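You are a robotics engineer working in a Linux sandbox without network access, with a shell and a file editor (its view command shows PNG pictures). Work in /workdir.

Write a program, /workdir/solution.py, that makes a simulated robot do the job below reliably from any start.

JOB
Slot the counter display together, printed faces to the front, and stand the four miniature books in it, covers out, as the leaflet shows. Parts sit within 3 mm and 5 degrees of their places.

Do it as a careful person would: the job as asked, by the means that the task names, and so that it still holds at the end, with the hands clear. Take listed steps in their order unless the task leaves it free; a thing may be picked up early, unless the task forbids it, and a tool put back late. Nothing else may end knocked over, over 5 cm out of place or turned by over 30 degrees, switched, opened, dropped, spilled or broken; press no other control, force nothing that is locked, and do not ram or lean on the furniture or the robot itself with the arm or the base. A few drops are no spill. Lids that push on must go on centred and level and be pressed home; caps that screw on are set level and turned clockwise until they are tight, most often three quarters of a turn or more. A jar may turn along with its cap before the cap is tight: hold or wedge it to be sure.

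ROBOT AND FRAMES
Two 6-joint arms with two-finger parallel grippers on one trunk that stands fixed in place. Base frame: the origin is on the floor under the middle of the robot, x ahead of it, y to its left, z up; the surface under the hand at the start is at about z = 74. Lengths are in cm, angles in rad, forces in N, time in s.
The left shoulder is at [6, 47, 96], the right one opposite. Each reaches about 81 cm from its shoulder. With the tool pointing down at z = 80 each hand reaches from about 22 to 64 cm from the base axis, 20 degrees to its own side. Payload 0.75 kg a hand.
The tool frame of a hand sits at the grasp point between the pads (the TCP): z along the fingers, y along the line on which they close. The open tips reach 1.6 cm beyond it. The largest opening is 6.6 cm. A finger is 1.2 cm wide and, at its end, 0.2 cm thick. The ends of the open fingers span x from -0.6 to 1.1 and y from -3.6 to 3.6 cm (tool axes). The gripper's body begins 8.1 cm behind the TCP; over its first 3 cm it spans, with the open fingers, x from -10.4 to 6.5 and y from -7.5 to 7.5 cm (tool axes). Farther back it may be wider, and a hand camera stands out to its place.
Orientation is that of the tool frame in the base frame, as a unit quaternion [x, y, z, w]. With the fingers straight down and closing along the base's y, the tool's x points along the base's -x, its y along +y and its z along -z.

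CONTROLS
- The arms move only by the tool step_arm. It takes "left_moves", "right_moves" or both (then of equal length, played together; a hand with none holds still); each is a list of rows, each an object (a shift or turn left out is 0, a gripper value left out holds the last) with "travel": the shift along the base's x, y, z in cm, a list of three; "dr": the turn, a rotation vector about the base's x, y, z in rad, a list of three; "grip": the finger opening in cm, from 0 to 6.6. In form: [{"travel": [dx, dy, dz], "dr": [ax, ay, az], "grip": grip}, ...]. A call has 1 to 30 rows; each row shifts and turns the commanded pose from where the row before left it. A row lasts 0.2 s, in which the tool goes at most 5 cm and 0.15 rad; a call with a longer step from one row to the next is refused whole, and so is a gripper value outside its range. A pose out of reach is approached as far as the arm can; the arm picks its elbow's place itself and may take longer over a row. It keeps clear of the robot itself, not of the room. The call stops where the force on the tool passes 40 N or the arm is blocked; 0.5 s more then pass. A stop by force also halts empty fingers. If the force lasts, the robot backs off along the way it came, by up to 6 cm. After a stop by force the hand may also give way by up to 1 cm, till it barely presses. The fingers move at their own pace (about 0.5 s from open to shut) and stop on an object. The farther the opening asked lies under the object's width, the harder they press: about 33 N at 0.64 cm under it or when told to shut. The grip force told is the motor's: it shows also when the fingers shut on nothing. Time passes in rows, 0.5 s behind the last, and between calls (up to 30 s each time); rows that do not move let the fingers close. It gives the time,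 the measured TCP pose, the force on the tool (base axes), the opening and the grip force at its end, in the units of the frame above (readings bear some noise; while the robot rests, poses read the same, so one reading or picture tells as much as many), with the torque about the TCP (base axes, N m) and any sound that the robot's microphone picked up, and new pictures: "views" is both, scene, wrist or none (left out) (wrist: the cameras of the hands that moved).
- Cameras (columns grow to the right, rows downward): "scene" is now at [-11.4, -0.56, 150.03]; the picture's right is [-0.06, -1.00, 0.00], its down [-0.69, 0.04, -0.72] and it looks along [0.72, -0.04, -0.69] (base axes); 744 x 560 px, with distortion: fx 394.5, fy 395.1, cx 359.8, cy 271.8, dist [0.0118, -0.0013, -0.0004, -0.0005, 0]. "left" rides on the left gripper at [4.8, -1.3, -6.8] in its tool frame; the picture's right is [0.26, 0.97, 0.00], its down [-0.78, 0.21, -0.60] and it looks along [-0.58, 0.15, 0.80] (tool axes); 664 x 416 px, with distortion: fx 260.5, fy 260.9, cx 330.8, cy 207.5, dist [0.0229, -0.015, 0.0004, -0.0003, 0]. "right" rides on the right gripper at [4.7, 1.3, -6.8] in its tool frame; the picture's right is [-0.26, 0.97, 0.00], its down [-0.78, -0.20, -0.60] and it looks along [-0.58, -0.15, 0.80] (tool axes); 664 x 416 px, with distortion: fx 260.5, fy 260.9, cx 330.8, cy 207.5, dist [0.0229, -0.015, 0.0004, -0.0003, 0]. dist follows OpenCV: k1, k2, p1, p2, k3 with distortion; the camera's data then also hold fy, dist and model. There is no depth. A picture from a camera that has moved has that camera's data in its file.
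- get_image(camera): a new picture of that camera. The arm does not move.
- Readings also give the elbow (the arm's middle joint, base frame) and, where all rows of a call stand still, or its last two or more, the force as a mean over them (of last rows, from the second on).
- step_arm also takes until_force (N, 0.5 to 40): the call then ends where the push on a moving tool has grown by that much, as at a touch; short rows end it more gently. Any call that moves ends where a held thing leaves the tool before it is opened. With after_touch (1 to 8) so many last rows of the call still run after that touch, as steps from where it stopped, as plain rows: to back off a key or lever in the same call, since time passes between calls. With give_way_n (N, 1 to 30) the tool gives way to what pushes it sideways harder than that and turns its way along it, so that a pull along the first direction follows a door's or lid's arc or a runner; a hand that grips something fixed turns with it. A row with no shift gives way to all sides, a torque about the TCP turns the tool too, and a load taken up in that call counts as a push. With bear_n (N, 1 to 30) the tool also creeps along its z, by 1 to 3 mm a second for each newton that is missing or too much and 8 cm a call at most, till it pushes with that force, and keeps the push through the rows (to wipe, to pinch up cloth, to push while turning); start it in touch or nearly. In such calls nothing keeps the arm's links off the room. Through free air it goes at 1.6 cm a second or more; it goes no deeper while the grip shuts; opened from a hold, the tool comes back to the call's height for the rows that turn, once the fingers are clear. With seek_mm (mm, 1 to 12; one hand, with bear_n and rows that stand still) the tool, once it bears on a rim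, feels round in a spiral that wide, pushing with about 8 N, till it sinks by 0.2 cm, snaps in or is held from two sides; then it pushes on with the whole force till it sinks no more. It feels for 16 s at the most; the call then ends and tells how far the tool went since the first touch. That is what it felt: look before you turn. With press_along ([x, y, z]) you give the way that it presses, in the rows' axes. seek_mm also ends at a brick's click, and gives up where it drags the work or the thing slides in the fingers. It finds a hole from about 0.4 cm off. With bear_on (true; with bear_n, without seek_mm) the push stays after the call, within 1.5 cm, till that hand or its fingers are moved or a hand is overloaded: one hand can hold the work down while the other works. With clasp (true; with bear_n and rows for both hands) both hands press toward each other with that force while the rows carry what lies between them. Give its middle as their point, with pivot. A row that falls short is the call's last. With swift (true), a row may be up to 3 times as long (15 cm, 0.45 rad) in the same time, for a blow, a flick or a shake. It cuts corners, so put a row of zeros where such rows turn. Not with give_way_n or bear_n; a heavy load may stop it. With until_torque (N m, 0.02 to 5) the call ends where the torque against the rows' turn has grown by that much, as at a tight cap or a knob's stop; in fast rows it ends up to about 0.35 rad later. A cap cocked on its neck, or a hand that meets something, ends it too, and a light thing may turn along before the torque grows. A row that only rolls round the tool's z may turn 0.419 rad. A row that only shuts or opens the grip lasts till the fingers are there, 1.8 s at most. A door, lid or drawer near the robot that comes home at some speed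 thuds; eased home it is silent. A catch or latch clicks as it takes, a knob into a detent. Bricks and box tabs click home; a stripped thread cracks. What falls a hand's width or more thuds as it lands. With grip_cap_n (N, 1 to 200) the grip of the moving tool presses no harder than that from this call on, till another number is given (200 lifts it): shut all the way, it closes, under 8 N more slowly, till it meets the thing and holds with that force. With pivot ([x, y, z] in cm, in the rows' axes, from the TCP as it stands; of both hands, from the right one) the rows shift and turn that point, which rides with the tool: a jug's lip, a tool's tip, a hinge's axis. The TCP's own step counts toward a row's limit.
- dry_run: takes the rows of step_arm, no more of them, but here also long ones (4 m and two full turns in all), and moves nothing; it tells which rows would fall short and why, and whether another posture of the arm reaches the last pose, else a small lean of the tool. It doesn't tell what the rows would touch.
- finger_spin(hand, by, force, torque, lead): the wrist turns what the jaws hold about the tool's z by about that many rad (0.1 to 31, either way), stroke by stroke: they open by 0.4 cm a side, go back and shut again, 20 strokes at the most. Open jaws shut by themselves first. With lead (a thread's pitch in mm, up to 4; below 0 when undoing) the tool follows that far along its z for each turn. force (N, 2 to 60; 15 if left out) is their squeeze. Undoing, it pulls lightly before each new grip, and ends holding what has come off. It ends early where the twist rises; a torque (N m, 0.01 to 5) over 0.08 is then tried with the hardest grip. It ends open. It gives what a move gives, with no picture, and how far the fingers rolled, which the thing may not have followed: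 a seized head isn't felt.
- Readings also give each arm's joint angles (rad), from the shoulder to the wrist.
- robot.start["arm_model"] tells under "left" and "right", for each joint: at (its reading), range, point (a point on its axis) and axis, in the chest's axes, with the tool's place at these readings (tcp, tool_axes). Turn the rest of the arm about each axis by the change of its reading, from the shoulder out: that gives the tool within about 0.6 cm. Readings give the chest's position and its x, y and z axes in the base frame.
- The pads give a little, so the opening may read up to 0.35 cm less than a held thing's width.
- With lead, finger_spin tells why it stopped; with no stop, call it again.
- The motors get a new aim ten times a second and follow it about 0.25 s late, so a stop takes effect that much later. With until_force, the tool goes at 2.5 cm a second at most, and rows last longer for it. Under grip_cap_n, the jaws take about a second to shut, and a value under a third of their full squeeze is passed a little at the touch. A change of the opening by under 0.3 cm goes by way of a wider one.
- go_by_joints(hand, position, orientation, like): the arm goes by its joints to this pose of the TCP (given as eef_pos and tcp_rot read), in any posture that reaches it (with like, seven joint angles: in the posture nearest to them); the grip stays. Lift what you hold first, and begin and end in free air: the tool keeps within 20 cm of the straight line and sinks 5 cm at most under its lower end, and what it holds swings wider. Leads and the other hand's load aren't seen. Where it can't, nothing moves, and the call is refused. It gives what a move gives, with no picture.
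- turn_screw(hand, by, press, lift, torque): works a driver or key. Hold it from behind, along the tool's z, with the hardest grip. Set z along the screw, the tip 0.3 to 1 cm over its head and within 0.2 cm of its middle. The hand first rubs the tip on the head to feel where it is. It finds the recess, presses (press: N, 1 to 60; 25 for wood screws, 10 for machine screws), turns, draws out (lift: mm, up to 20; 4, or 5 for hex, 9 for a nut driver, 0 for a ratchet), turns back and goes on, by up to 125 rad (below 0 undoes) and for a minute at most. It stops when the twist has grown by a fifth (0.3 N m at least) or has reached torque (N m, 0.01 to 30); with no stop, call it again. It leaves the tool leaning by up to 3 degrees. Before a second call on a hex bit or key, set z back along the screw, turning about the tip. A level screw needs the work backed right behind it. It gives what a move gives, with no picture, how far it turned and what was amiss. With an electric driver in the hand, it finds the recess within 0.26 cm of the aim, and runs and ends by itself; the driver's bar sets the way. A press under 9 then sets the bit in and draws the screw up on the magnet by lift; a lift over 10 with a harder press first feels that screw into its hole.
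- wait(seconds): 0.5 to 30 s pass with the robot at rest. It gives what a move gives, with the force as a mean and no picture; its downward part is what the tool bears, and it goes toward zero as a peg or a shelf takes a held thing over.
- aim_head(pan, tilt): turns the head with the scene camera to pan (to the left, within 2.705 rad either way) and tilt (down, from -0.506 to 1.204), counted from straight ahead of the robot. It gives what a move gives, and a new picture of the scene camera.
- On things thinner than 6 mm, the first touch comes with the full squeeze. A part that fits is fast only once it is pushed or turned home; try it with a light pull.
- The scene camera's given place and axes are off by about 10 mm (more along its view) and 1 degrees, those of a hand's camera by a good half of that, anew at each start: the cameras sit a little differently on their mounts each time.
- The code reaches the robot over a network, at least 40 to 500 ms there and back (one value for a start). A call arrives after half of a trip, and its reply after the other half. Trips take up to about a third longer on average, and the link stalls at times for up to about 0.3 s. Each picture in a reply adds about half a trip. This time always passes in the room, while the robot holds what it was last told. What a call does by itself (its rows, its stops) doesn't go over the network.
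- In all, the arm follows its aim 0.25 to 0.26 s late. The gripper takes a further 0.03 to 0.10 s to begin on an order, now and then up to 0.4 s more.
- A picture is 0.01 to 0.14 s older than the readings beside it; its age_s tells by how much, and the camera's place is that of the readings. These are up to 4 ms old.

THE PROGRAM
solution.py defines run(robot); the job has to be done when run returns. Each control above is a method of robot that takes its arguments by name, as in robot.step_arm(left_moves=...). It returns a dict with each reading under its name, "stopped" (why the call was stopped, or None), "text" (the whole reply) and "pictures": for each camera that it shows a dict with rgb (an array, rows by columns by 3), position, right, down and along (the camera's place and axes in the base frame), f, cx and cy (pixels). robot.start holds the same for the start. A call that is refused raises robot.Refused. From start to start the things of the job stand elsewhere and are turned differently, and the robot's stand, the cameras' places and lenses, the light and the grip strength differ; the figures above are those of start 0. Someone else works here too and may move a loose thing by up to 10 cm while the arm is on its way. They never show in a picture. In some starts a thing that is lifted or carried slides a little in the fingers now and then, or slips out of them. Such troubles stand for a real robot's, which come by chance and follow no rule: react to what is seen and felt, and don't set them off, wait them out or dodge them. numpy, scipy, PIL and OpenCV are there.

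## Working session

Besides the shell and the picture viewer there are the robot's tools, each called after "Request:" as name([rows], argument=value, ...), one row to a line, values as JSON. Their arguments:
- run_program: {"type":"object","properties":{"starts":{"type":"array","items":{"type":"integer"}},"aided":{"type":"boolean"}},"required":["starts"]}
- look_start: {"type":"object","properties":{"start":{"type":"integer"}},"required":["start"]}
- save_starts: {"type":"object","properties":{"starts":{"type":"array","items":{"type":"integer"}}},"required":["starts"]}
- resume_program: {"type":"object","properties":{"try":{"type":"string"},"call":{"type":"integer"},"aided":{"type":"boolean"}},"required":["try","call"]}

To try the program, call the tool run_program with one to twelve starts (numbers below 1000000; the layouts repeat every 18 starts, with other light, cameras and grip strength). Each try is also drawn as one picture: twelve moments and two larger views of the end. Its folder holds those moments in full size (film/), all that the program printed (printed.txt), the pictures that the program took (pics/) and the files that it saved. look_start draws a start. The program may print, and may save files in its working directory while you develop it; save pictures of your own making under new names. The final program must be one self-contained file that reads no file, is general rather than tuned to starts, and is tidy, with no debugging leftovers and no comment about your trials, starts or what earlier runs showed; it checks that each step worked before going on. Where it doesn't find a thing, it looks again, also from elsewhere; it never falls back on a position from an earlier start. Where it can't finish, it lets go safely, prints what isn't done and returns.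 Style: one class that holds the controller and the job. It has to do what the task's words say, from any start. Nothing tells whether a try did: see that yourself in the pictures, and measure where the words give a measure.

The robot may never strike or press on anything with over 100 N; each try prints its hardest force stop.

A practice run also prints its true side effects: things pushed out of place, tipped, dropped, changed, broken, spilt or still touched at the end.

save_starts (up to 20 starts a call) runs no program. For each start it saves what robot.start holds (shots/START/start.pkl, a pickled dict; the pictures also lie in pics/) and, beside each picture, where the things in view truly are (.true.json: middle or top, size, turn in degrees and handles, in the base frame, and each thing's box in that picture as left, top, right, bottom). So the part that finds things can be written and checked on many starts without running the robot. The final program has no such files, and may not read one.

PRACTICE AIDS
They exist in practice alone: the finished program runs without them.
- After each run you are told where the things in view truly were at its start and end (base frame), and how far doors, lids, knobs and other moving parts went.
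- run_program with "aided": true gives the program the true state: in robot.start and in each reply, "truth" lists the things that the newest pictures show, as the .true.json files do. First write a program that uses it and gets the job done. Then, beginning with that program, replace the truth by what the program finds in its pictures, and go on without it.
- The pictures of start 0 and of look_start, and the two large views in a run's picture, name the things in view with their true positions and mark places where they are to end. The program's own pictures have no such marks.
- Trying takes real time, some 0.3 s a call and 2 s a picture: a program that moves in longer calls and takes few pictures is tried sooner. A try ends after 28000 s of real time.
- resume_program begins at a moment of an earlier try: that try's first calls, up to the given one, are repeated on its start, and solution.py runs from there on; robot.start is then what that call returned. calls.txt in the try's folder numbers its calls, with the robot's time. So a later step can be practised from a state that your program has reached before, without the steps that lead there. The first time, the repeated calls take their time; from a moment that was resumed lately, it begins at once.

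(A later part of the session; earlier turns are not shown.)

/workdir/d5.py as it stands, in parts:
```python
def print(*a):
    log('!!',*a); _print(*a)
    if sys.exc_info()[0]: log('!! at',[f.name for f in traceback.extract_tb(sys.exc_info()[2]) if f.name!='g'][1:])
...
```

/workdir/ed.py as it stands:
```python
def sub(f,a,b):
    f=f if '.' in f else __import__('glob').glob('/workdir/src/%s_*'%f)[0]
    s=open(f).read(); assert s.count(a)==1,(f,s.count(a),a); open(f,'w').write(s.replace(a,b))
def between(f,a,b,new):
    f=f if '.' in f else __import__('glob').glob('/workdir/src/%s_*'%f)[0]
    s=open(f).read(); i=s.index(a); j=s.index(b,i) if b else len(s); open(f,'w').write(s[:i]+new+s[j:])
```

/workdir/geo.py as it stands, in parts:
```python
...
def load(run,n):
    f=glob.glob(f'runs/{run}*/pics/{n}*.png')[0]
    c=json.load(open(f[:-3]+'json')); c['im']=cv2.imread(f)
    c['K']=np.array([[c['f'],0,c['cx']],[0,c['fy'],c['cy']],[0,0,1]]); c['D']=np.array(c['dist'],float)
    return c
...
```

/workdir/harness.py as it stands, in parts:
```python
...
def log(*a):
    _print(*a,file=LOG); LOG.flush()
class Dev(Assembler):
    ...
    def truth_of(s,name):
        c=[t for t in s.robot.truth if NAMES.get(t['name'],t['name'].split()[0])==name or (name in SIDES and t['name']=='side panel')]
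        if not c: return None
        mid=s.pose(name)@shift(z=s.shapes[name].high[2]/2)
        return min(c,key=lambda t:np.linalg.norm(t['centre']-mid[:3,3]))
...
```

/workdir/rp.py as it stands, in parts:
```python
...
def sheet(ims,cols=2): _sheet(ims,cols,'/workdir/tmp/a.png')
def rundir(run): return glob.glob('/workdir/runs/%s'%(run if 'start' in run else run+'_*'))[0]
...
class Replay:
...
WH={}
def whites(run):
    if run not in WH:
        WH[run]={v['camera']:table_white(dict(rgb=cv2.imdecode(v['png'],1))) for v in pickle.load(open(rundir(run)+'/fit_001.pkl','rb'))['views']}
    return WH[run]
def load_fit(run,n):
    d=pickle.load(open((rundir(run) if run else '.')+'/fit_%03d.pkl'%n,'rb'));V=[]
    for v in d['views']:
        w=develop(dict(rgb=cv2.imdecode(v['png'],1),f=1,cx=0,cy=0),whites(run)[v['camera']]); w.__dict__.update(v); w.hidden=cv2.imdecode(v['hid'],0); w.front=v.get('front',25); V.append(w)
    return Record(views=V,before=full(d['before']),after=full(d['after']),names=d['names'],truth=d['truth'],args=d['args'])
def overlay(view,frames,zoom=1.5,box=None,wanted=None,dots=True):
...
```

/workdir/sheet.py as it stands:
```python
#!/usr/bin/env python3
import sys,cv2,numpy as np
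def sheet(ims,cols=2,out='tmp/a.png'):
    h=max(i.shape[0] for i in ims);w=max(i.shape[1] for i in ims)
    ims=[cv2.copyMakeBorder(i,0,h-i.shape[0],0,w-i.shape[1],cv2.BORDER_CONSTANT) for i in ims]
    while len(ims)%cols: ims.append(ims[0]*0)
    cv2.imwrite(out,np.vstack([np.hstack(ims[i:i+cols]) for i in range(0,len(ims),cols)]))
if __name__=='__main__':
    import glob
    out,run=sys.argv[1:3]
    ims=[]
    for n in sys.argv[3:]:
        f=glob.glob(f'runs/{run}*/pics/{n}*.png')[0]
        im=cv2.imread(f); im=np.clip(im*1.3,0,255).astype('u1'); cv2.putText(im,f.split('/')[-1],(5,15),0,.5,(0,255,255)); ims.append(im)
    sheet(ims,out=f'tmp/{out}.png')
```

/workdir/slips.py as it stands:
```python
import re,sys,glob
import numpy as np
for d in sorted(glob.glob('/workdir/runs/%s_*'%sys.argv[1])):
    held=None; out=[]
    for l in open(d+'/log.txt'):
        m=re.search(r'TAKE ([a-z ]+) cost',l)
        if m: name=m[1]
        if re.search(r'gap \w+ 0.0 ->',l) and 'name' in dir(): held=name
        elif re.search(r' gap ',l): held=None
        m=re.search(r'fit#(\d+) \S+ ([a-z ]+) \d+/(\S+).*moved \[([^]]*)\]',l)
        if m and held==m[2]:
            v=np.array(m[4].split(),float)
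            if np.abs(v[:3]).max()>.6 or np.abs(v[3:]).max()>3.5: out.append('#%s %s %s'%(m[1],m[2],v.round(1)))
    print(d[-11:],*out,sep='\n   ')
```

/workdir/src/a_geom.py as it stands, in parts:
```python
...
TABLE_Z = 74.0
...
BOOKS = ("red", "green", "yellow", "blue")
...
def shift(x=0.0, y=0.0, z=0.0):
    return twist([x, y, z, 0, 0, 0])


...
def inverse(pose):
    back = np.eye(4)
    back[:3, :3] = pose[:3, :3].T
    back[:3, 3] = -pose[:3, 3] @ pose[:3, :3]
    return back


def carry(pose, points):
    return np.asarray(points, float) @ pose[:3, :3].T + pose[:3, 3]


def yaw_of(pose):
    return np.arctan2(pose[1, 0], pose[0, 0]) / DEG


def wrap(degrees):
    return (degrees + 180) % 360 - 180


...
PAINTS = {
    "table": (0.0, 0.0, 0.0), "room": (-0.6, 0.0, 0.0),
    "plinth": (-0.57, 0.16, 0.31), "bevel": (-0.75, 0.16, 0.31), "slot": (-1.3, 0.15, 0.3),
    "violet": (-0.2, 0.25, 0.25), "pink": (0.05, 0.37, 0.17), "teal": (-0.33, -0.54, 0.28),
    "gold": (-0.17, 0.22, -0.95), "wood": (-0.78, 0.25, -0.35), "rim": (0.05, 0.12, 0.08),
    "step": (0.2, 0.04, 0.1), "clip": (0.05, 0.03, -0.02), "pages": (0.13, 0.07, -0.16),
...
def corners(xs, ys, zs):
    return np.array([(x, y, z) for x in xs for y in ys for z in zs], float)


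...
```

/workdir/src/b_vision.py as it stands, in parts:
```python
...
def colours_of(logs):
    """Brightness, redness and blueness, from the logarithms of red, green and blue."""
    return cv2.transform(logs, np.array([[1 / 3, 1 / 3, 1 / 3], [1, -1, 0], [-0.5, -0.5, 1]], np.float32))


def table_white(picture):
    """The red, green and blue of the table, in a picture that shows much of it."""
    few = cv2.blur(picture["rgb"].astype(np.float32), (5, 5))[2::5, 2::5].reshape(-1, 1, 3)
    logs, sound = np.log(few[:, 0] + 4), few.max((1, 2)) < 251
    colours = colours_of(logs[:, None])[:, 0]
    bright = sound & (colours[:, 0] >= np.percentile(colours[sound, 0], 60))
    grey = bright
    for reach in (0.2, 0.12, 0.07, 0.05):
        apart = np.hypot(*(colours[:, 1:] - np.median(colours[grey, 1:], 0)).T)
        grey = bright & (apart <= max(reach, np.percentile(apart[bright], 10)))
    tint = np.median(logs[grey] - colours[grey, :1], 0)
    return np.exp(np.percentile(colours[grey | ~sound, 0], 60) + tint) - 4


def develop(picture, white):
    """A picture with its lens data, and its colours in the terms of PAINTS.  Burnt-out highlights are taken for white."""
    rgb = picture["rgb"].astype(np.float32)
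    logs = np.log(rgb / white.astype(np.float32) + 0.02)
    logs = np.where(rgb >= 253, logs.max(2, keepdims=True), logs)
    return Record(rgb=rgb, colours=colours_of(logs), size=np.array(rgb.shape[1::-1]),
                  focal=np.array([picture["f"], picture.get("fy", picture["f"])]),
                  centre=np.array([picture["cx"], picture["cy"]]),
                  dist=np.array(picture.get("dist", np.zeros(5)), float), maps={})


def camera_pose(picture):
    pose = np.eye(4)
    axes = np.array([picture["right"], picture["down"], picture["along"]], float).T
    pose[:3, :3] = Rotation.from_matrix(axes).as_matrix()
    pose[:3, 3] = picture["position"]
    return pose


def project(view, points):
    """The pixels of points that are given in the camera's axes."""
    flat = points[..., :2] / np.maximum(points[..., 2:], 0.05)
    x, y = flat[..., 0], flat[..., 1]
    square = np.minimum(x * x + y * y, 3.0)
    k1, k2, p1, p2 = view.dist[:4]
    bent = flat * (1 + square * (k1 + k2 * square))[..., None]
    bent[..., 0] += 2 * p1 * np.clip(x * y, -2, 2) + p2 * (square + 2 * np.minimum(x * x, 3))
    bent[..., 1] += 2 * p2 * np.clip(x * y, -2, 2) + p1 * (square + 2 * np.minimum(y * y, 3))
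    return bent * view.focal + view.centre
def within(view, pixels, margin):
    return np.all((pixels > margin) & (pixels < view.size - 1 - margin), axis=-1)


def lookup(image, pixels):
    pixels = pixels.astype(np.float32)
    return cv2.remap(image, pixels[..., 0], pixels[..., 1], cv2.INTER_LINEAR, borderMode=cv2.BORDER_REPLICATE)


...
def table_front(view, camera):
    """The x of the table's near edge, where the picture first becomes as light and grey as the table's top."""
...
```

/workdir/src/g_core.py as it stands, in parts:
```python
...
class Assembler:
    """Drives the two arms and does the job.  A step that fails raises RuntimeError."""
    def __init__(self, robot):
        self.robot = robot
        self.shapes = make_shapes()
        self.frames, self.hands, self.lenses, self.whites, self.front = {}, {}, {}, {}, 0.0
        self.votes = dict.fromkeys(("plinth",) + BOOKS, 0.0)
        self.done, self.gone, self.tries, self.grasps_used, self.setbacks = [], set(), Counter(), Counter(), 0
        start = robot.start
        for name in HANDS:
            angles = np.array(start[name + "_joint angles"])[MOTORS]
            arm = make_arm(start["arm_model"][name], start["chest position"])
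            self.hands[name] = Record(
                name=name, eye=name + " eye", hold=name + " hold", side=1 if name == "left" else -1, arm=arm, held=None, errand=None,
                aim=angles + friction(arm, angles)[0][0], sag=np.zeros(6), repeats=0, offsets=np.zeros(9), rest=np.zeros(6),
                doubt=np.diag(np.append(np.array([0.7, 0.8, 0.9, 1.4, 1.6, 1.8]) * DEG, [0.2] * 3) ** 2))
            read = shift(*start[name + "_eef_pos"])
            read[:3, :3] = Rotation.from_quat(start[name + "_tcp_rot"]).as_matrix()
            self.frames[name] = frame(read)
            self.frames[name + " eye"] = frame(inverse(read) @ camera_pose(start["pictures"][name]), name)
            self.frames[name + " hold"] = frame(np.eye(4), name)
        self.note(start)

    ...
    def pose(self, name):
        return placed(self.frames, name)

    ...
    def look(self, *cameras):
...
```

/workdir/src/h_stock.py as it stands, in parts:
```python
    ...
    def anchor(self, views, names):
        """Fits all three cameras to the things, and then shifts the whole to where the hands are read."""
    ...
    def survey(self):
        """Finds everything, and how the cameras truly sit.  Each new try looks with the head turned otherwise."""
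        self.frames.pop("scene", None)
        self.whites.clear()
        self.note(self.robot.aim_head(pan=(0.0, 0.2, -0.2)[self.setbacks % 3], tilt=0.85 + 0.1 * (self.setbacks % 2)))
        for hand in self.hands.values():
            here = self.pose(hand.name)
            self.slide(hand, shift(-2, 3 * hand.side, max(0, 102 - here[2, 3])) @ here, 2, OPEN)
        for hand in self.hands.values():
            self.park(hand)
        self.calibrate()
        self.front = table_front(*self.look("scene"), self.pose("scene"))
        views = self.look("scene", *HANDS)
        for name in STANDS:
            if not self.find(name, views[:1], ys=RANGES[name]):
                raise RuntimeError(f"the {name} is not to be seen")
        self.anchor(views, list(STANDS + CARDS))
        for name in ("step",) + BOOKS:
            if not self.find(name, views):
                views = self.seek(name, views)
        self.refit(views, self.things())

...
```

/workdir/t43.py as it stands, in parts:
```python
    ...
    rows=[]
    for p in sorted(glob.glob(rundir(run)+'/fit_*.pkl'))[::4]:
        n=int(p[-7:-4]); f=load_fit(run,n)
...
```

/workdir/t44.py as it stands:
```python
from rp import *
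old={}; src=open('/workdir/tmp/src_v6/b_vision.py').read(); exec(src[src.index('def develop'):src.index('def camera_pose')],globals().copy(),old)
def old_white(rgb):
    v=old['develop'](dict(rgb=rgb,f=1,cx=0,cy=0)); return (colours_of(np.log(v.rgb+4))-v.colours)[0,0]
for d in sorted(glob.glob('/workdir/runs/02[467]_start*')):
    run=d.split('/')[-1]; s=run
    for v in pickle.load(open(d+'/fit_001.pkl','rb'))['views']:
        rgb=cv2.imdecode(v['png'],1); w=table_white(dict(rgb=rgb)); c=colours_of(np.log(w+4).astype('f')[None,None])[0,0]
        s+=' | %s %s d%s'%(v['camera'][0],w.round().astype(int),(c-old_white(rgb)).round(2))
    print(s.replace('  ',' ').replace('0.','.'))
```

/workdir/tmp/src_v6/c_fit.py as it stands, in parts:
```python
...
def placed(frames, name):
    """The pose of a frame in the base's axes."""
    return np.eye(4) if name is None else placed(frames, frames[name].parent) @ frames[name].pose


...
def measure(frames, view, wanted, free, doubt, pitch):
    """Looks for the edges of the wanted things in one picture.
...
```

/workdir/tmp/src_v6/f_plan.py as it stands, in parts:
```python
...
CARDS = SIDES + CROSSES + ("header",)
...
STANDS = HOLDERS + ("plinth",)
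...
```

View /workdir/tmp/a.png

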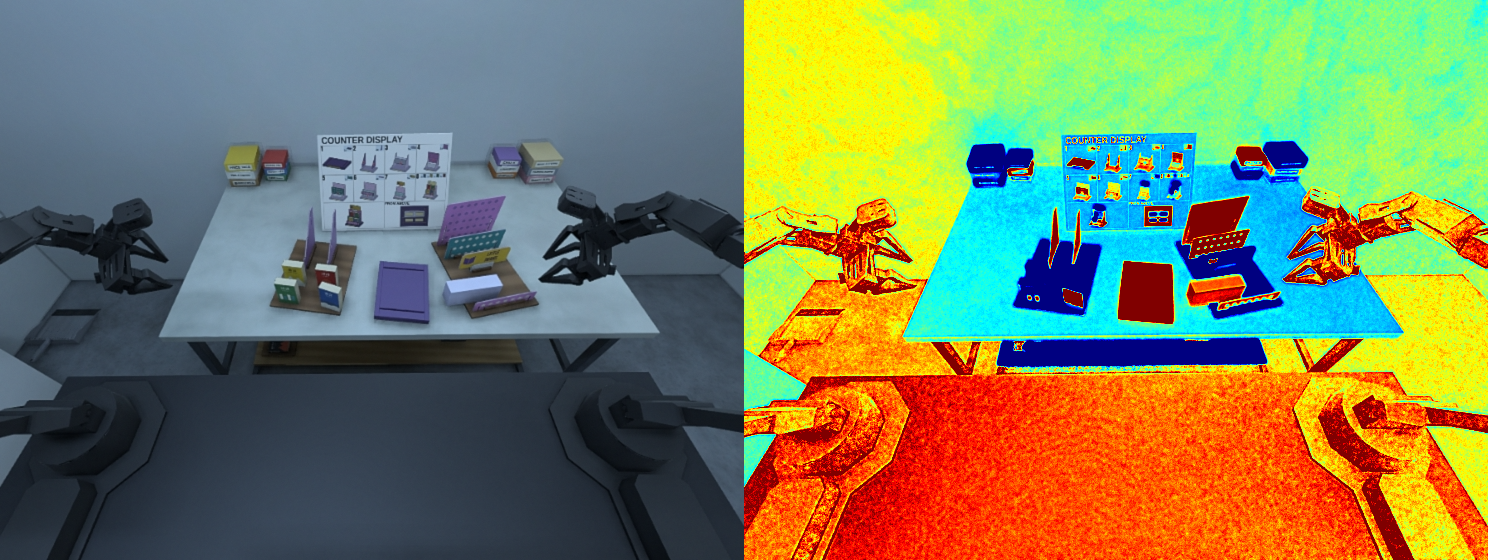

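```bash
cd /workdir; python3 - <<'E'
from ed import *
between('b','def table_white(picture):','def camera_pose','''def develop(picture, white):
    """A picture with its lens data, and its colours in the terms of PAINTS.  Burnt-out highlights are taken for white."""
    rgb = picture["rgb"].astype(np.float32)
    logs = np.log(rgb / np.float32(white) + 0.02)
    logs = np.where(rgb >= 253, logs.max(2, keepdims=True), logs)
    return Record(rgb=rgb, colours=colours_of(logs), size=np.array(rgb.shape[1::-1]),
                  focal=np.array([picture["f"], picture.get("fy", picture["f"])]),
                  centre=np.array([picture["cx"], picture["cy"]]),
                  dist=np.array(picture.get("dist", np.zeros(5)), float), maps={})


def table_white(picture):
    """The red, green and blue of the table's top in a picture."""
    view = develop(picture, 255)
    pixels = project(view, carry(inverse(camera_pose(picture)), corners(range(34, 68), range(-55, 56), [TABLE_Z])))
    spots = lookup(cv2.blur(view.rgb, (5, 5)), pixels[within(view, pixels, 5), None])
    logs, sound = np.log(spots[:, 0] + 1), spots.max((1, 2)) < 251
    if sound.sum() < 100:
        raise RuntimeError("the table is not to be seen")
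    colours = colours_of(logs[:, None])[:, 0]
    grey = bright = sound & (colours[:, 0] >= np.percentile(colours[sound, 0], 55))
    for reach in (0.2, 0.1, 0.05):
        apart = np.hypot(*(colours[:, 1:] - np.median(colours[grey, 1:], 0)).T)
        grey = bright & (apart <= max(reach, np.percentile(apart[bright], 10)))
    return np.exp(np.percentile(colours[grey | ~sound, 0], 50) + np.median(logs[grey] - colours[grey, :1], 0))


''')
sub('rp.py',"""        WH[run]={v['camera']:table_white(dict(rgb=cv2.imdecode(v['png'],1))) for v in pickle.load(open(rundir(run)+'/fit_001.pkl','rb'))['views']}
""","""        d=pickle.load(open(rundir(run)+'/fit_001.pkl','rb')); WH[run]={}
        for v in d['views']:
            c=placed(d['before'],v['camera'])
            WH[run][v['camera']]=table_white(dict(rgb=cv2.imdecode(v['png'],1),f=v['focal'][0],cx=v['centre'][0],cy=v['centre'][1],position=c[:3,3],right=c[:3,0],down=c[:3,1],along=c[:3,2]))
""")
sub('t44.py',"w=table_white(dict(rgb=rgb))","w=whites(run)[v['camera']]")
sub('t44.py',"""    print(s.replace('  ',' ').replace('0.','.'))""","""        D.setdefault(v['camera'],[]).append(c-old_white(rgb))
for k,a in D.items(): a=np.array(a); print(k,a.mean(0),a.std(0),a.min(0),a.max(0))""")
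sub('t44.py',"for d in sorted","D={}\nfor d in sorted")
E
python3 t44.py
```

```text
scene [ 0.17  0.   -0.03] [0.06 0.   0.01] [ 0.02 -0.01 -0.05] [0.27 0.01 0.  ]
left eye [ 0.07  0.   -0.01] [0.03 0.   0.  ] [ 0.01 -0.   -0.02] [ 0.13  0.01 -0.  ]
right eye [ 0.06  0.   -0.02] [0.06 0.   0.02] [-0.03 -0.   -0.05] [0.21 0.01 0.  ]
```

```bash
cd /workdir; cat > t45.py <<'E'
from rp import *
old={}; src=open('/workdir/tmp/src_v6/b_vision.py').read(); exec(src[src.index('def develop'):src.index('def camera_pose')],globals().copy(),old)
D={}
for d in sorted(glob.glob('/workdir/runs/02[67]_start*'))[int(sys.argv[1])::2]:
    run=d.split('/')[-1]
    for p in sorted(glob.glob(d+'/fit_*.pkl'))[::5]:
        f=load_fit(run,int(p[-7:-4])); names=[n for n,q in f.after.items() if q.shape]
        for v in f.views:
            w=whites(run)[v.camera]; pic=dict(rgb=v.rgb,f=1,cx=0,cy=0); res=[]
            for col in (old['develop'](pic).colours,v.colours,develop(pic,w*.93).colours,develop(pic,w*.85).colours):
                v.colours=col; s=measure(f.after,v,f.names,{},np.zeros((0,0)),7)
                if s: res.append(np.minimum((s.worth*(np.abs(s.places)<1.3)).max(1)/.4,1))
            if res:
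                for n in np.unique(s.name):
                    k=s.name==n
                    if k.sum()>25: D.setdefault((v.camera=='scene',str(n)),[]).append([r[k].mean() for r in res])
pickle.dump(D,open('/workdir/tmp/D%s.pkl'%sys.argv[1],'wb'))
E
python3 t45.py 0 & python3 t45.py 1; wait; python3 - <<'E'
import pickle,numpy as np
np.set_printoptions(precision=2,suppress=True)
A,B=[pickle.load(open('/workdir/tmp/D%d.pkl'%i,'rb')) for i in (0,1)]
for k in sorted(A):
    a=np.array(A[k]+B.get(k,[])); print('scene' if k[0] else 'hand ','%-13s'%k[1],len(a),'mean',a.mean(0),'p5',np.percentile(a,5,axis=0))
E
```

```text
hand  back          601 mean [0.84 0.84 0.84 0.84] p5 [0.62 0.62 0.62 0.62]
hand  blue          116 mean [0.73 0.73 0.73 0.73] p5 [0.5 0.5 0.5 0.5]
hand  cross holder  103 mean [0.61 0.6  0.6  0.6 ] p5 [0.41 0.4  0.4  0.4 ]
hand  green         184 mean [0.83 0.82 0.82 0.82] p5 [0.58 0.57 0.58 0.58]
hand  header        440 mean [0.75 0.76 0.75 0.75] p5 [0.44 0.44 0.44 0.43]
hand  left side     625 mean [0.75 0.75 0.75 0.75] p5 [0.5 0.5 0.5 0.5]
hand  lip           400 mean [0.81 0.81 0.81 0.81] p5 [0.57 0.56 0.56 0.56]
hand  middle        562 mean [0.77 0.77 0.77 0.77] p5 [0.49 0.49 0.49 0.49]
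hand  plinth        729 mean [0.75 0.76 0.75 0.75] p5 [0.53 0.57 0.56 0.56]
hand  red           256 mean [0.79 0.79 0.79 0.79] p5 [0.41 0.41 0.41 0.4 ]
hand  right side    593 mean [0.75 0.75 0.75 0.75] p5 [0.52 0.52 0.52 0.52]
hand  side holder   78 mean [0.73 0.73 0.73 0.73] p5 [0.61 0.6  0.6  0.6 ]
hand  step          287 mean [0.83 0.85 0.85 0.85] p5 [0.34 0.44 0.44 0.44]
hand  yellow        180 mean [0.79 0.79 0.79 0.79] p5 [0.42 0.42 0.42 0.42]
scene back          39 mean [0.94 0.94 0.94 0.94] p5 [0.86 0.86 0.86 0.86]
scene blue          6 mean [0.81 0.82 0.82 0.82] p5 [0.78 0.8  0.8  0.79]
scene cross holder  74 mean [0.73 0.74 0.74 0.73] p5 [0.59 0.6  0.6  0.59]
scene header        67 mean [0.84 0.84 0.84 0.83] p5 [0.74 0.74 0.74 0.73]
scene left side     37 mean [0.69 0.71 0.71 0.7 ] p5 [0.55 0.57 0.57 0.57]
scene lip           59 mean [0.87 0.87 0.87 0.87] p5 [0.71 0.71 0.71 0.7 ]
scene middle        52 mean [0.93 0.94 0.93 0.93] p5 [0.87 0.87 0.87 0.87]
scene plinth        69 mean [0.68 0.7  0.69 0.67] p5 [0.32 0.33 0.33 0.32]
scene right side    47 mean [0.72 0.74 0.74 0.73] p5 [0.52 0.53 0.53 0.53]
scene side holder   53 mean [0.78 0.79 0.79 0.78] p5 [0.7 0.7 0.7 0.7]
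scene step          23 mean [0.89 0.89 0.89 0.89] p5 [0.6  0.67 0.67 0.67]
```

```bash
cd /workdir; cat > t46.py <<'E'
from rp import *
for d in sorted(glob.glob('/workdir/runs/%s_start*'%sys.argv[2]))[int(sys.argv[1])::2]:
    run=d.split('/')[-1]; r=Replay(run); a=Dev(r); t=time.time(); s=''
    try: Assembler.survey(a)
    except Exception as e: s='EXC %r'%e
    else:
        E={}
        for n in STANDS+('step',)+BOOKS:
            t_=a.truth_of(n); mid=a.pose(n)@shift(z=a.shapes[n].high[2]/2)
            if t_: E[n]=(np.linalg.norm((mid[:3,3]-t_['centre'])[:2]),wrap(yaw_of(mid)-t_['yaw']-(90 if n in BOOKS else 0)))
        s='front %.1f maxerr %.2f yaw %s votes %s'%(a.front,max(e[0] for e in E.values()),[round(e[1]) for e in E.values()],np.array(list(a.votes.values())).round(1))
    _print(run,s,'%.0fs'%(time.time()-t))
E
python3 t46.py 0 '02[467]' > tmp/o1 & python3 t46.py 1 '02[467]' > tmp/o2; wait; cat tmp/o1 tmp/o2 | sort
```

```text
Traceback (most recent call last):
  File "/workdir/t46.py", line 12, in <module>
    _print(run,s,'%.0fs'%(time.time()-t))
    ^^^^^^
NameError: name '_print' is not defined. Did you mean: 'print'?
Traceback (most recent call last):
  File "/workdir/t46.py", line 12, in <module>
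    _print(run,s,'%.0fs'%(time.time()-t))
    ^^^^^^
NameError: name '_print' is not defined. Did you mean: 'print'?
```

```bash
cd /workdir; sed -i 's/_print(/print(/' t46.py; python3 t46.py 0 '02[467]' > tmp/o1 & python3 t46.py 1 '02[467]' > tmp/o2; wait; cat tmp/o1 tmp/o2 | sort
```

```text
024_start50 EXC KeyError('scene') 1s
024_start51 EXC KeyError('scene') 1s
024_start52 EXC KeyError('scene') 1s
024_start53 EXC KeyError('scene') 1s
024_start54 EXC KeyError('scene') 1s
024_start55 EXC KeyError('scene') 1s
024_start57 EXC KeyError('scene') 1s
024_start58 EXC KeyError('scene') 1s
024_start60 EXC KeyError('scene') 1s
024_start61 EXC KeyError('scene') 1s
024_start63 EXC KeyError('scene') 1s
024_start67 EXC KeyError('scene') 1s
026_start68 EXC KeyError('scene') 1s
026_start69 EXC KeyError('scene') 1s
026_start70 EXC KeyError('scene') 1s
026_start71 EXC KeyError('scene') 1s
026_start73 EXC KeyError('scene') 1s
026_start76 EXC KeyError('scene') 1s
026_start78 EXC KeyError('scene') 1s
026_start79 EXC KeyError('scene') 1s
026_start80 EXC KeyError('scene') 1s
026_start81 EXC KeyError('scene') 1s
026_start82 EXC KeyError('scene') 1s
026_start85 EXC KeyError('scene') 1s
027_start31 front 28.2 maxerr 0.27 yaw [0, 0, 0, 0, 0, 0, 180, 0] votes [0.2 0.1 0.  0.  0. ] 31s
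027_start64 front 32.5 maxerr 0.55 yaw [0, 1, 0, -180, 2, 0, 0, 2] votes [0.7 0.1 0.1 0.  0.1] 30s
027_start83 front 33.8 maxerr 0.24 yaw [0, 0, 0, -180, 0, 0, 0, 0] votes [1.3 1.1 0.1 0.3 0.1] 33s
027_start84 front 27.5 maxerr 0.43 yaw [0, 0, 0, 0, 0, 0, 0, -179] votes [1.4 1.  0.  0.1 0. ] 32s
027_start86 front 33.0 maxerr 0.46 yaw [1, 1, 0, 180, 2, -179, 0, 1] votes [1.1 0.3 0.  0.  0.1] 29s
027_start91 front 33.5 maxerr 0.40 yaw [1, 0, 0, -179, 1, 0, 0, 0] votes [1.1 1.1 0.1 0.1 0.1] 29s
027_start93 front 28.2 maxerr 0.49 yaw [0, 0, 0, 180, 1, -1, -1, 0] votes [1.5 0.  0.1 0.6 0.1] 31s
027_start94 front 31.5 maxerr 0.54 yaw [0, 1, 0, 0, 1, 0, 0, -1] votes [0.3 1.3 0.1 0.3 0.1] 29s
027_start96 front 28.5 maxerr 0.51 yaw [0, 0, 0, 0, 0, -1, -1, 0] votes [0.7 0.1 0.1 0.2 0.1] 29s
027_start97 front 21.5 maxerr 0.37 yaw [0, 0, 0, -180, 0, 0, 0, 0] votes [0.2 0.1 0.1 0.6 0.2] 29s
027_start98 front 30.2 maxerr 0.30 yaw [0, 0, 0, -1, -2, 0, 0, -2] votes [0.1 1.1 0.1 0.1 0.2] 28s
027_start99 front 24.5 maxerr 0.56 yaw [1, 1, 0, -179, 1, 1, 1, -179] votes [1.7 0.7 0.1 0.2 0. ] 29s
```

```bash
cd /workdir; grep -n "on_table" tmp/src_v5/b_vision.py; python3 - <<'E'
from ed import *
sub('h','''        self.front = table_front(*self.look("scene"), self.pose("scene"))
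''','')
sub('h','''        self.anchor(views, list(STANDS + CARDS))
''','''        self.anchor(views, list(STANDS + CARDS))
        self.front = table_front(views[0], self.pose("scene"))
        for view in views:
            view.front = self.front
''')
sub('g','{}, {}, {}, {}, 0.0','{}, {}, {}, {}, 27.0')
sub('rp.py',"""            s.i+=1
""","""            s.i+=1
            if k=='get_image' and kw['camera']=='scene' and s.i<14 and s.rec[s.i+1][1]==kw: s.i+=1
""")
E
python3 t46.py 0 '02[467]' > tmp/o1 & python3 t46.py 1 '02[467]' > tmp/o2; wait; cat tmp/o1 tmp/o2 | sort
```

```text
75:    on_table = (spot[:, 0] > 24) & (spot[:, 0] < 90) & (np.abs(spot[:, 1]) < 70)
76:    colour = np.where(on_table[:, None], PAINTS["table"], PAINTS["room"])
024_start50 front 32.5 maxerr 0.34 yaw [1, 1, 0, 180, 2, 0, 1, 1] votes [1.  0.2 0.  0.  0.1] 27s
024_start51 front 27.8 maxerr 0.63 yaw [1, 1, 1, -179, 1, 1, 1, -180] votes [0.4 0.5 0.1 0.2 0. ] 29s
024_start52 front 27.8 maxerr 0.34 yaw [0, 1, 0, 0, -179, 0, 1, 1] votes [0.6 0.  0.  1.  0. ] 27s
024_start53 front 27.8 maxerr 0.39 yaw [0, 0, 0, 1, 0, 0, -1, 0] votes [0.8 0.8 0.  0.2 0.2] 30s
024_start54 front 27.8 maxerr 0.41 yaw [1, 0, 0, 180, 0, 1, 0, 1] votes [1.4 1.3 0.5 0.1 0.2] 28s
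024_start55 front 32.8 maxerr 0.30 yaw [1, 0, 0, -179, 0, 0, 0, 0] votes [1.1 1.1 0.1 0.1 0. ] 28s
024_start57 front 27.8 maxerr 0.44 yaw [0, 0, 0, 180, 1, -1, -1, 0] votes [1.6 0.1 0.2 0.6 0. ] 26s
024_start58 front 32.8 maxerr 0.62 yaw [0, 0, 0, 0, 1, 0, 0, 0] votes [0.4 1.3 0.2 0.2 1.4] 26s
024_start60 front 27.8 maxerr 0.46 yaw [0, -1, 0, 0, 0, -1, -1, 0] votes [0.9 1.3 0.2 0.2 0.4] 20s
024_start61 front 22.5 maxerr 0.37 yaw [1, 0, 0, -180, 0, -180, 0, -180] votes [0.  0.1 0.  0.5 0. ] 20s
024_start63 front 23.0 maxerr 0.58 yaw [1, 1, 0, -180, 1, 1, 1, -179] votes [1.6 0.4 0.1 0.2 0. ] 21s
024_start67 front 27.5 maxerr 0.22 yaw [1, 0, 0, 0, 0, 0, 180, 0] votes [0.2 0.1 0.  0.  0. ] 24s
026_start68 front 32.8 maxerr 0.28 yaw [1, 1, 0, 180, 1, 0, 1, 1] votes [1.1 1.  0.  0.3 0.1] 24s
026_start69 front 27.8 maxerr 0.60 yaw [1, 1, 1, -179, -2, 0, 1, 0] votes [0.2 0.3 0.  0.1 0. ] 24s
026_start70 front 27.5 maxerr 0.36 yaw [1, 1, 0, 0, -179, 0, 1, -179] votes [0.7 0.  0.  0.9 0. ] 26s
026_start71 front 27.8 maxerr 0.51 yaw [0, 0, 0, 2, 0, 0, 0, 0] votes [0.6 0.3 0.  0.2 0.1] 29s
026_start73 front 32.8 maxerr 0.42 yaw [1, 0, 0, -179, 0, 0, 0, 0] votes [1.  1.  0.1 0.1 0.1] 27s
026_start76 front 32.8 maxerr 0.47 yaw [0, 0, 0, 0, 1, 0, 0, 0] votes [0.3 1.4 0.1 0.3 0.3] 28s
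026_start78 front 27.8 maxerr 0.55 yaw [0, 0, 0, -1, -1, -1, 0, 0] votes [0.5 0.5 0.1 0.  0.1] 26s
026_start79 front 22.5 maxerr 0.23 yaw [0, 0, 0, -180, 0, 0, 0, 0] votes [0.1 0.1 0.  0.6 1. ] 29s
026_start80 front 32.5 maxerr 0.35 yaw [0, 0, 0, 0, 0, 0, 0, -1] votes [0.  1.2 0.1 0.1 0.2] 29s
026_start81 front 23.0 maxerr 0.66 yaw [1, 1, 0, -180, 1, 1, 1, 1] votes [1.6 1.3 0.1 0.2 0. ] 31s
026_start82 front 32.2 maxerr 0.52 yaw [0, 1, 1, 180, 1, 0, 0, 0] votes [2.4 0.3 0.4 2.5 0.1] 42s
026_start85 front 27.8 maxerr 0.23 yaw [1, 0, 0, 0, 0, 0, 0, 0] votes [0.2 0.1 0.1 0.  0. ] 29s
027_start31 front 27.5 maxerr 0.27 yaw [0, 0, 0, 0, 0, 0, 180, 0] votes [0.2 0.1 0.  0.  0. ] 22s
027_start64 front 32.5 maxerr 0.54 yaw [0, 1, 0, -180, 2, 0, 0, 2] votes [0.7 0.1 0.1 0.  0.1] 22s
027_start83 front 32.8 maxerr 0.24 yaw [0, 0, 0, -180, 0, 0, 0, 0] votes [1.3 1.1 0.1 0.3 0.1] 21s
027_start84 front 27.8 maxerr 0.41 yaw [0, 0, 0, 0, 0, 0, 0, -179] votes [1.4 1.  0.  0.1 0. ] 21s
027_start86 front 32.5 maxerr 0.45 yaw [1, 1, 0, 180, 2, -179, 0, 1] votes [1.1 0.3 0.  0.  0.1] 25s
027_start91 front 32.8 maxerr 0.40 yaw [1, 0, 0, -179, 1, 0, 0, 0] votes [1.1 1.1 0.1 0.1 0. ] 30s
027_start93 front 27.8 maxerr 0.48 yaw [0, 0, 0, 180, 1, -1, -1, 0] votes [1.5 0.  0.1 0.6 0.1] 35s
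027_start94 front 32.8 maxerr 0.55 yaw [0, 1, 0, 0, 1, 0, 0, -1] votes [0.3 1.3 0.1 0.3 0.1] 30s
027_start96 front 27.8 maxerr 0.51 yaw [0, 0, 0, 0, 0, -1, -1, 0] votes [0.7 0.1 0.1 0.2 0.1] 33s
027_start97 front 22.8 maxerr 0.39 yaw [0, 0, 0, -180, 0, 0, 0, 0] votes [0.2 0.1 0.1 0.6 0.2] 32s
027_start98 front 32.5 maxerr 0.29 yaw [0, 0, 0, -1, -2, 0, 0, -2] votes [0.1 1.1 0.1 0.1 0.2] 28s
027_start99 front 22.8 maxerr 0.55 yaw [1, 1, 0, -180, 1, 1, 1, -179] votes [1.7 0.7 0.1 0.2 0. ] 26s
```

```bash
cd /workdir; W=170 ./lg2 027_start94 | grep -v "^\[[0-9 s]*\] [a-z ]* \[.*\] -\?[0-9]* err" | sed -n '1,14p;/checkpoint right side/,/checkpoint step/p' | head -70
```

```text
[4 9s] reckon left [1. 0 . -1. -5. .]
[5 13s] reckon right [3. 0 . -9. -1. 3.]
[11 13s] fit#1 scene+left+right cross holder 208/0.78 moved [.02 -.01 0 .01 0 -.03] err [.41 -.36 -.] -.2 14.3s
[11 13s] DRAG [46.46 -12.92] 173 to [39.75 -10.]
[14 48s] fit#2 right+scene plinth 304/0.54 moved [.09 .12 0 0 0 .06] err [.15 -.32 .01] .2 .5s
[15 52s] stroke r miss [. .01 .04] rot [.2 -.4 .2]
[17 52s] fit#3 right+scene plinth 248/0.00 moved [. 0 . 0 . .] err [-8.75 -.82 .01] 1.2 .6s
[17 52s] fit#4 right+scene plinth 214/0.03 moved [. 0 . 0 . .] err [-8.75 -.82 .01] 1.2 .5s
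!! Trouble: the plinth is not where it was
!! at ['assemble', 'set_plinth', 'set_plinth', 'drag', 'drag', 'reach', 'expect']
[17 52s] RECOVER
[20 66s] reckon right [. 0 . 0 -3. .]
[23 66s] fit#5 scene+left+right cross holder 211/0.79 plinth 236/0.22 moved [.11 -.05 0 0 . -.06] err [.38 -.48 -.] -.3 2.5s
[23 66s] fit#6 scene+left+right plinth 231/0.79 moved [. .02 .01 0 .01 .03] err [.28 -.39 .01] .1 3.9s
[108 268s] == checkpoint right side
[109 274s] reckon left [. 0 . -7. 0 .]
[109 274s] TAKE step cost 1.0 tilt 0
[110 280s] reckon right [. 0 . 0 . 7.]
[112 280s] fit#26 right+scene step 95/0.93 moved [.04 .02 0 0 0 -.05] err [.22 -.39 -.01] -.1 1.7s
[113 286s] stroke r miss [-.04 .07 -.11] rot [-.3 -.1 -.2]
[115 286s] fit#27 right+scene step 107/0.93 moved [-.01 -.1 0 -.01 .01 .15] err [.32 -.38 -.01] .0 2.4s
[116 293s] THRUST r miss [-.06 .05 -.16] rot [-.2 -.2 -.1]
[117 295s] gap right .0 -> 3.88
[123 309s] fit#28 left+right step 168/0.09 moved [. 0 . 0 . .] err [-.68 -1. 2.34] .7 .8s
[123 309s] fit#29 left+right step 167/0.29 moved [. 0 . 0 . .] err [-.68 -1. 2.34] .7 .9s
!! Trouble: the step is not where it was
!! at ['assemble', 'fit_in', 'fit_in', 'fetch', 'expect']
[123 309s] RECOVER
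[125 318s] reckon left [-2. 0 . 1. 4. .]
[128 318s] fit#30 scene+left+right cross holder 301/0.73 moved [-.02 -.09 0 0 0 -.37] err [.29 -.48 -.] -.7 6.9s
[132 328s] fit#31 left+right step 171/0.08 moved [. 0 . 0 . .] err [-.77 -.81 2.31] .4 2.5s
[132 328s] fit#32 left+right step 166/0.31 moved [. 0 . 0 . .] err [-.77 -.81 2.31] .4 2.2s
!! Trouble: the step is not where it was
!! at ['assemble', 'fit_in', 'fit_in', 'fetch', 'expect']
[132 328s] RECOVER
[134 337s] reckon left [-1. 0 . 1. 0 -8.]
[137 337s] fit#33 scene+left+right cross holder 301/0.70 moved [-.03 -.05 0 . 0 -.1] err [.23 -.45 -.] -.8 3.1s
[139 348s] reckon left [. 0 . -7. 0 14.]
[141 348s] fit#34 left+right step 146/0.16 moved [. 0 . 0 . .] err [-.71 -.75 2.35] .2 1.3s
[141 348s] fit#35 left+right step 159/0.29 moved [. 0 . 0 . .] err [-.71 -.75 2.35] .2 .9s
!! Trouble: the step is not where it was
!! at ['assemble', 'fit_in', 'fit_in', 'fetch', 'expect']
[141 348s] RECOVER
[146 357s] fit#36 scene+left+right cross holder 306/0.71 moved [-.03 -.03 0 . .01 -.17] err [.19 -.43 -.] -1.0 5.5s
[150 367s] fit#37 left+right step 171/0.07 moved [. 0 . 0 . .] err [-.79 -.72 2.34] .4 3.7s
[150 367s] fit#38 left+right step 163/0.31 moved [-.72 .1 -1.17 -.35 10. 1.43] err [-.55 -.71 1.13] 1.8 3.0s
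[151 373s] stroke r miss [-.03 -.12 .12] rot [-.3 .3 .1]
[153 373s] fit#39 left+right step 174/0.27 moved [-.15 -.02 -.06 -.19 -1.25 -.22] err [-.19 -.52 1.08] .7 1.0s
[154 378s] slid [-.28 -2.62 11.02] [-.35 -1.19 11.] miss [.07 -.08 .11 .15 0 -.27]
[156 378s] fit#40 left+right step 171/0.32 moved [-.1 -.01 -.05 -.41 2.37 -.22] err [-.15 -.6 1.07] .6 .8s
[157 382s] slid [.6 -2.59 10.92] [.53 -1.18 10.92] miss [.09 -.07 .02 -.13 -.13 -.37]
[158 384s] slid [.7 -2.8 8.38] [.62 -1.28 8.42] miss [-.05 .03 -.31 -.08 .16 .02]
[160 384s] fit#41 left+right step 166/0.29 moved [-.04 -.11 -.27 -.12 -.04 -.26] err [-.1 -.41 .95] .8 1.2s
[161 389s] slid [.25 -2.19 7.76] [.25 -2.23 7.82] miss [-.29 .06 -.02 -.03 .27 -.16]
[163 389s] fit#42 left+right step 161/0.29 moved [-.11 .04 .24 -.16 4.09 -.03] err [-.33 -.48 1.03] .1 .9s
[164 394s] slid [.11 -.79 2.21] [.11 -.63 2.19] miss [-.49 .53 .2 .49 .21 .8]
[165 397s] stroke r miss [-.12 -.21 .21] rot [-.2 .2 -.5]
[166 399s] stroke r miss [-.16 .09 .15] rot [-.4 .4 -.3]
[167 402s] stroke r miss [.11 .11 -.01] rot [0 -.5 -.4]
[168 405s] stroke r miss [.1 -.15 -.02] rot [-.1 -.1 -.5]
[170 405s] fit#43 left+right step 125/0.99 moved [.4 -.03 -.58 .15 .08 -.79] err [.08 -.15 -.08] -.2 .8s
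[170 405s] LINED step ends [.16 -.05 -.09] [.16 -.18 -.1] lean .0 mid [.16 -.12 -.1] true [.22 -.12 .] yaw -1 tilt 1 Fz 4.8
[171 410s] THRUST r miss [.03 -.06 -.04] rot [. .1 -.6]
[173 410s] fit#44 left+right step 126/0.98 moved [.04 .09 .05 .52 -.16 .1] err [.12 -.21 -.07] -.3 1.0s
[173 410s] PUSHED to -.10 step ends [.12 0 -.09] [.12 -.16 -.09] lean .5 mid [.12 -.11 -.09] true [.13 -.07 .] yaw -1 tilt 1 Fz 7.6
[174 416s] THRUST r miss [.06 -.02 -.03] rot [.2 .2 -.1]
[176 416s] fit#45 left+right step 125/0.97 moved [.02 .01 .02 .13 -.31 -.08] err [.22 -.27 -.1] .1 .9s
[176 416s] PUSHED to -.10 step ends [.01 .08 -.12] [.01 .02 -.1] lean .3 mid [.01 .04 -.11] true [.04 -.02 .] yaw -1 tilt 0 Fz 6.4
[178 421s] gap right 5.0 -> 4.99
[181 423s] fit#46 left+right step 153/0.99 moved [.05 -.01 -.02 .02 0 -.04] err [.19 -.3 -.01] -.0 1.2s
```

```bash
cd /workdir; python3 - <<'E'
from rp import *
for n in (28,31,37,39,42):
    f=load_fit('027_start94',n); print(n,[t for t in f.truth if t['name']=='card step'], placed(f.after,'step')[:3,3], placed(f.after,'right')[:3,3])
f=load_fit('027_start94',28); sheet([overlay(v,f.before,1.1) for v in f.views])
E
python3 slips.py 027 | tail -30
```

```text
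28 [{'name': 'card step', 'centre': [40.5, -9.1, 92.6], 'size': [14.4, 4.0, 6.0], 'yaw': -150.0, 'tilt': 32, 'foot_top_z': [86.2, 99.0]}] [ 39.8  -10.1   91.94] [41.55 -9.07 97.36]
31 [{'name': 'card step', 'centre': [40.7, -9.3, 93.0], 'size': [14.4, 4.0, 6.0], 'yaw': -150.0, 'tilt': 32, 'foot_top_z': [86.6, 99.4]}] [ 39.93 -10.1   92.31] [41.66 -9.1  97.74]
37 [{'name': 'card step', 'centre': [40.7, -9.2, 93.3], 'size': [14.4, 4.0, 6.0], 'yaw': -150.0, 'tilt': 33, 'foot_top_z': [86.9, 99.8]}] [39.94 -9.89 92.64] [41.61 -8.93 98.1 ]
39 [{'name': 'card step', 'centre': [40.4, -9.3, 91.0], 'size': [14.4, 4.0, 6.0], 'yaw': -145.0, 'tilt': 22, 'foot_top_z': [85.4, 96.5]}] [40.16 -9.83 89.08] [41.91 -8.56 95.29]
42 [{'name': 'card step', 'centre': [39.8, -9.5, 86.0], 'size': [14.4, 4.0, 6.0], 'yaw': -150.0, 'tilt': 21, 'foot_top_z': [80.7, 91.4]}] [39.64 -9.87 84.04] [41.44 -8.81 90.55]
027_start31
027_start64
027_start83
027_start84
   #24 step [ 0.2 -0.  -0.3  0.3 -4.5 -0.6]
027_start86
   #43 back [ 0.6  0.   0.1  0.1 -3.1  0.1]
027_start91
027_start93
   #45 back [ 0.6  0.   0.  -0.  -2.4 -0. ]
   #75 header [ 0.2 -0.  -0.6 -0.5 -1.6  0.8]
027_start94
   #12 left side [ 1.  -0.1  0.  -0.3 -0.4  0.2]
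   #21 right side [-0.6 -0.1  0.2 -0.6  3.2  0.2]
   #38 step [-0.7  0.1 -1.2 -0.4 10.   1.4]
   #42 step [-0.1  0.   0.2 -0.2  4.1 -0. ]
   #73 lip [-0.3  0.1 -1.   0.1 -0.2  0. ]
   #108 header [-0.2  0.  -0.6  0.2  1.  -0.2]
   #140 green [ 0.  -0.4 -0.6 -2.8 -0.  -0.1]
027_start96
   #34 back [ 0.7 -0.1 -0.1 -0.6 -3.   0.1]
   #40 middle [-0.5 -0.  -1.  -0.1  2.6 -0.1]
   #60 header [-0.   0.2 -0.5  3.6  1.4  0.4]
027_start97
   #10 left side [ 0.8  0.2  0.1  0.5 -0.8  0. ]
027_start98
027_start99
```

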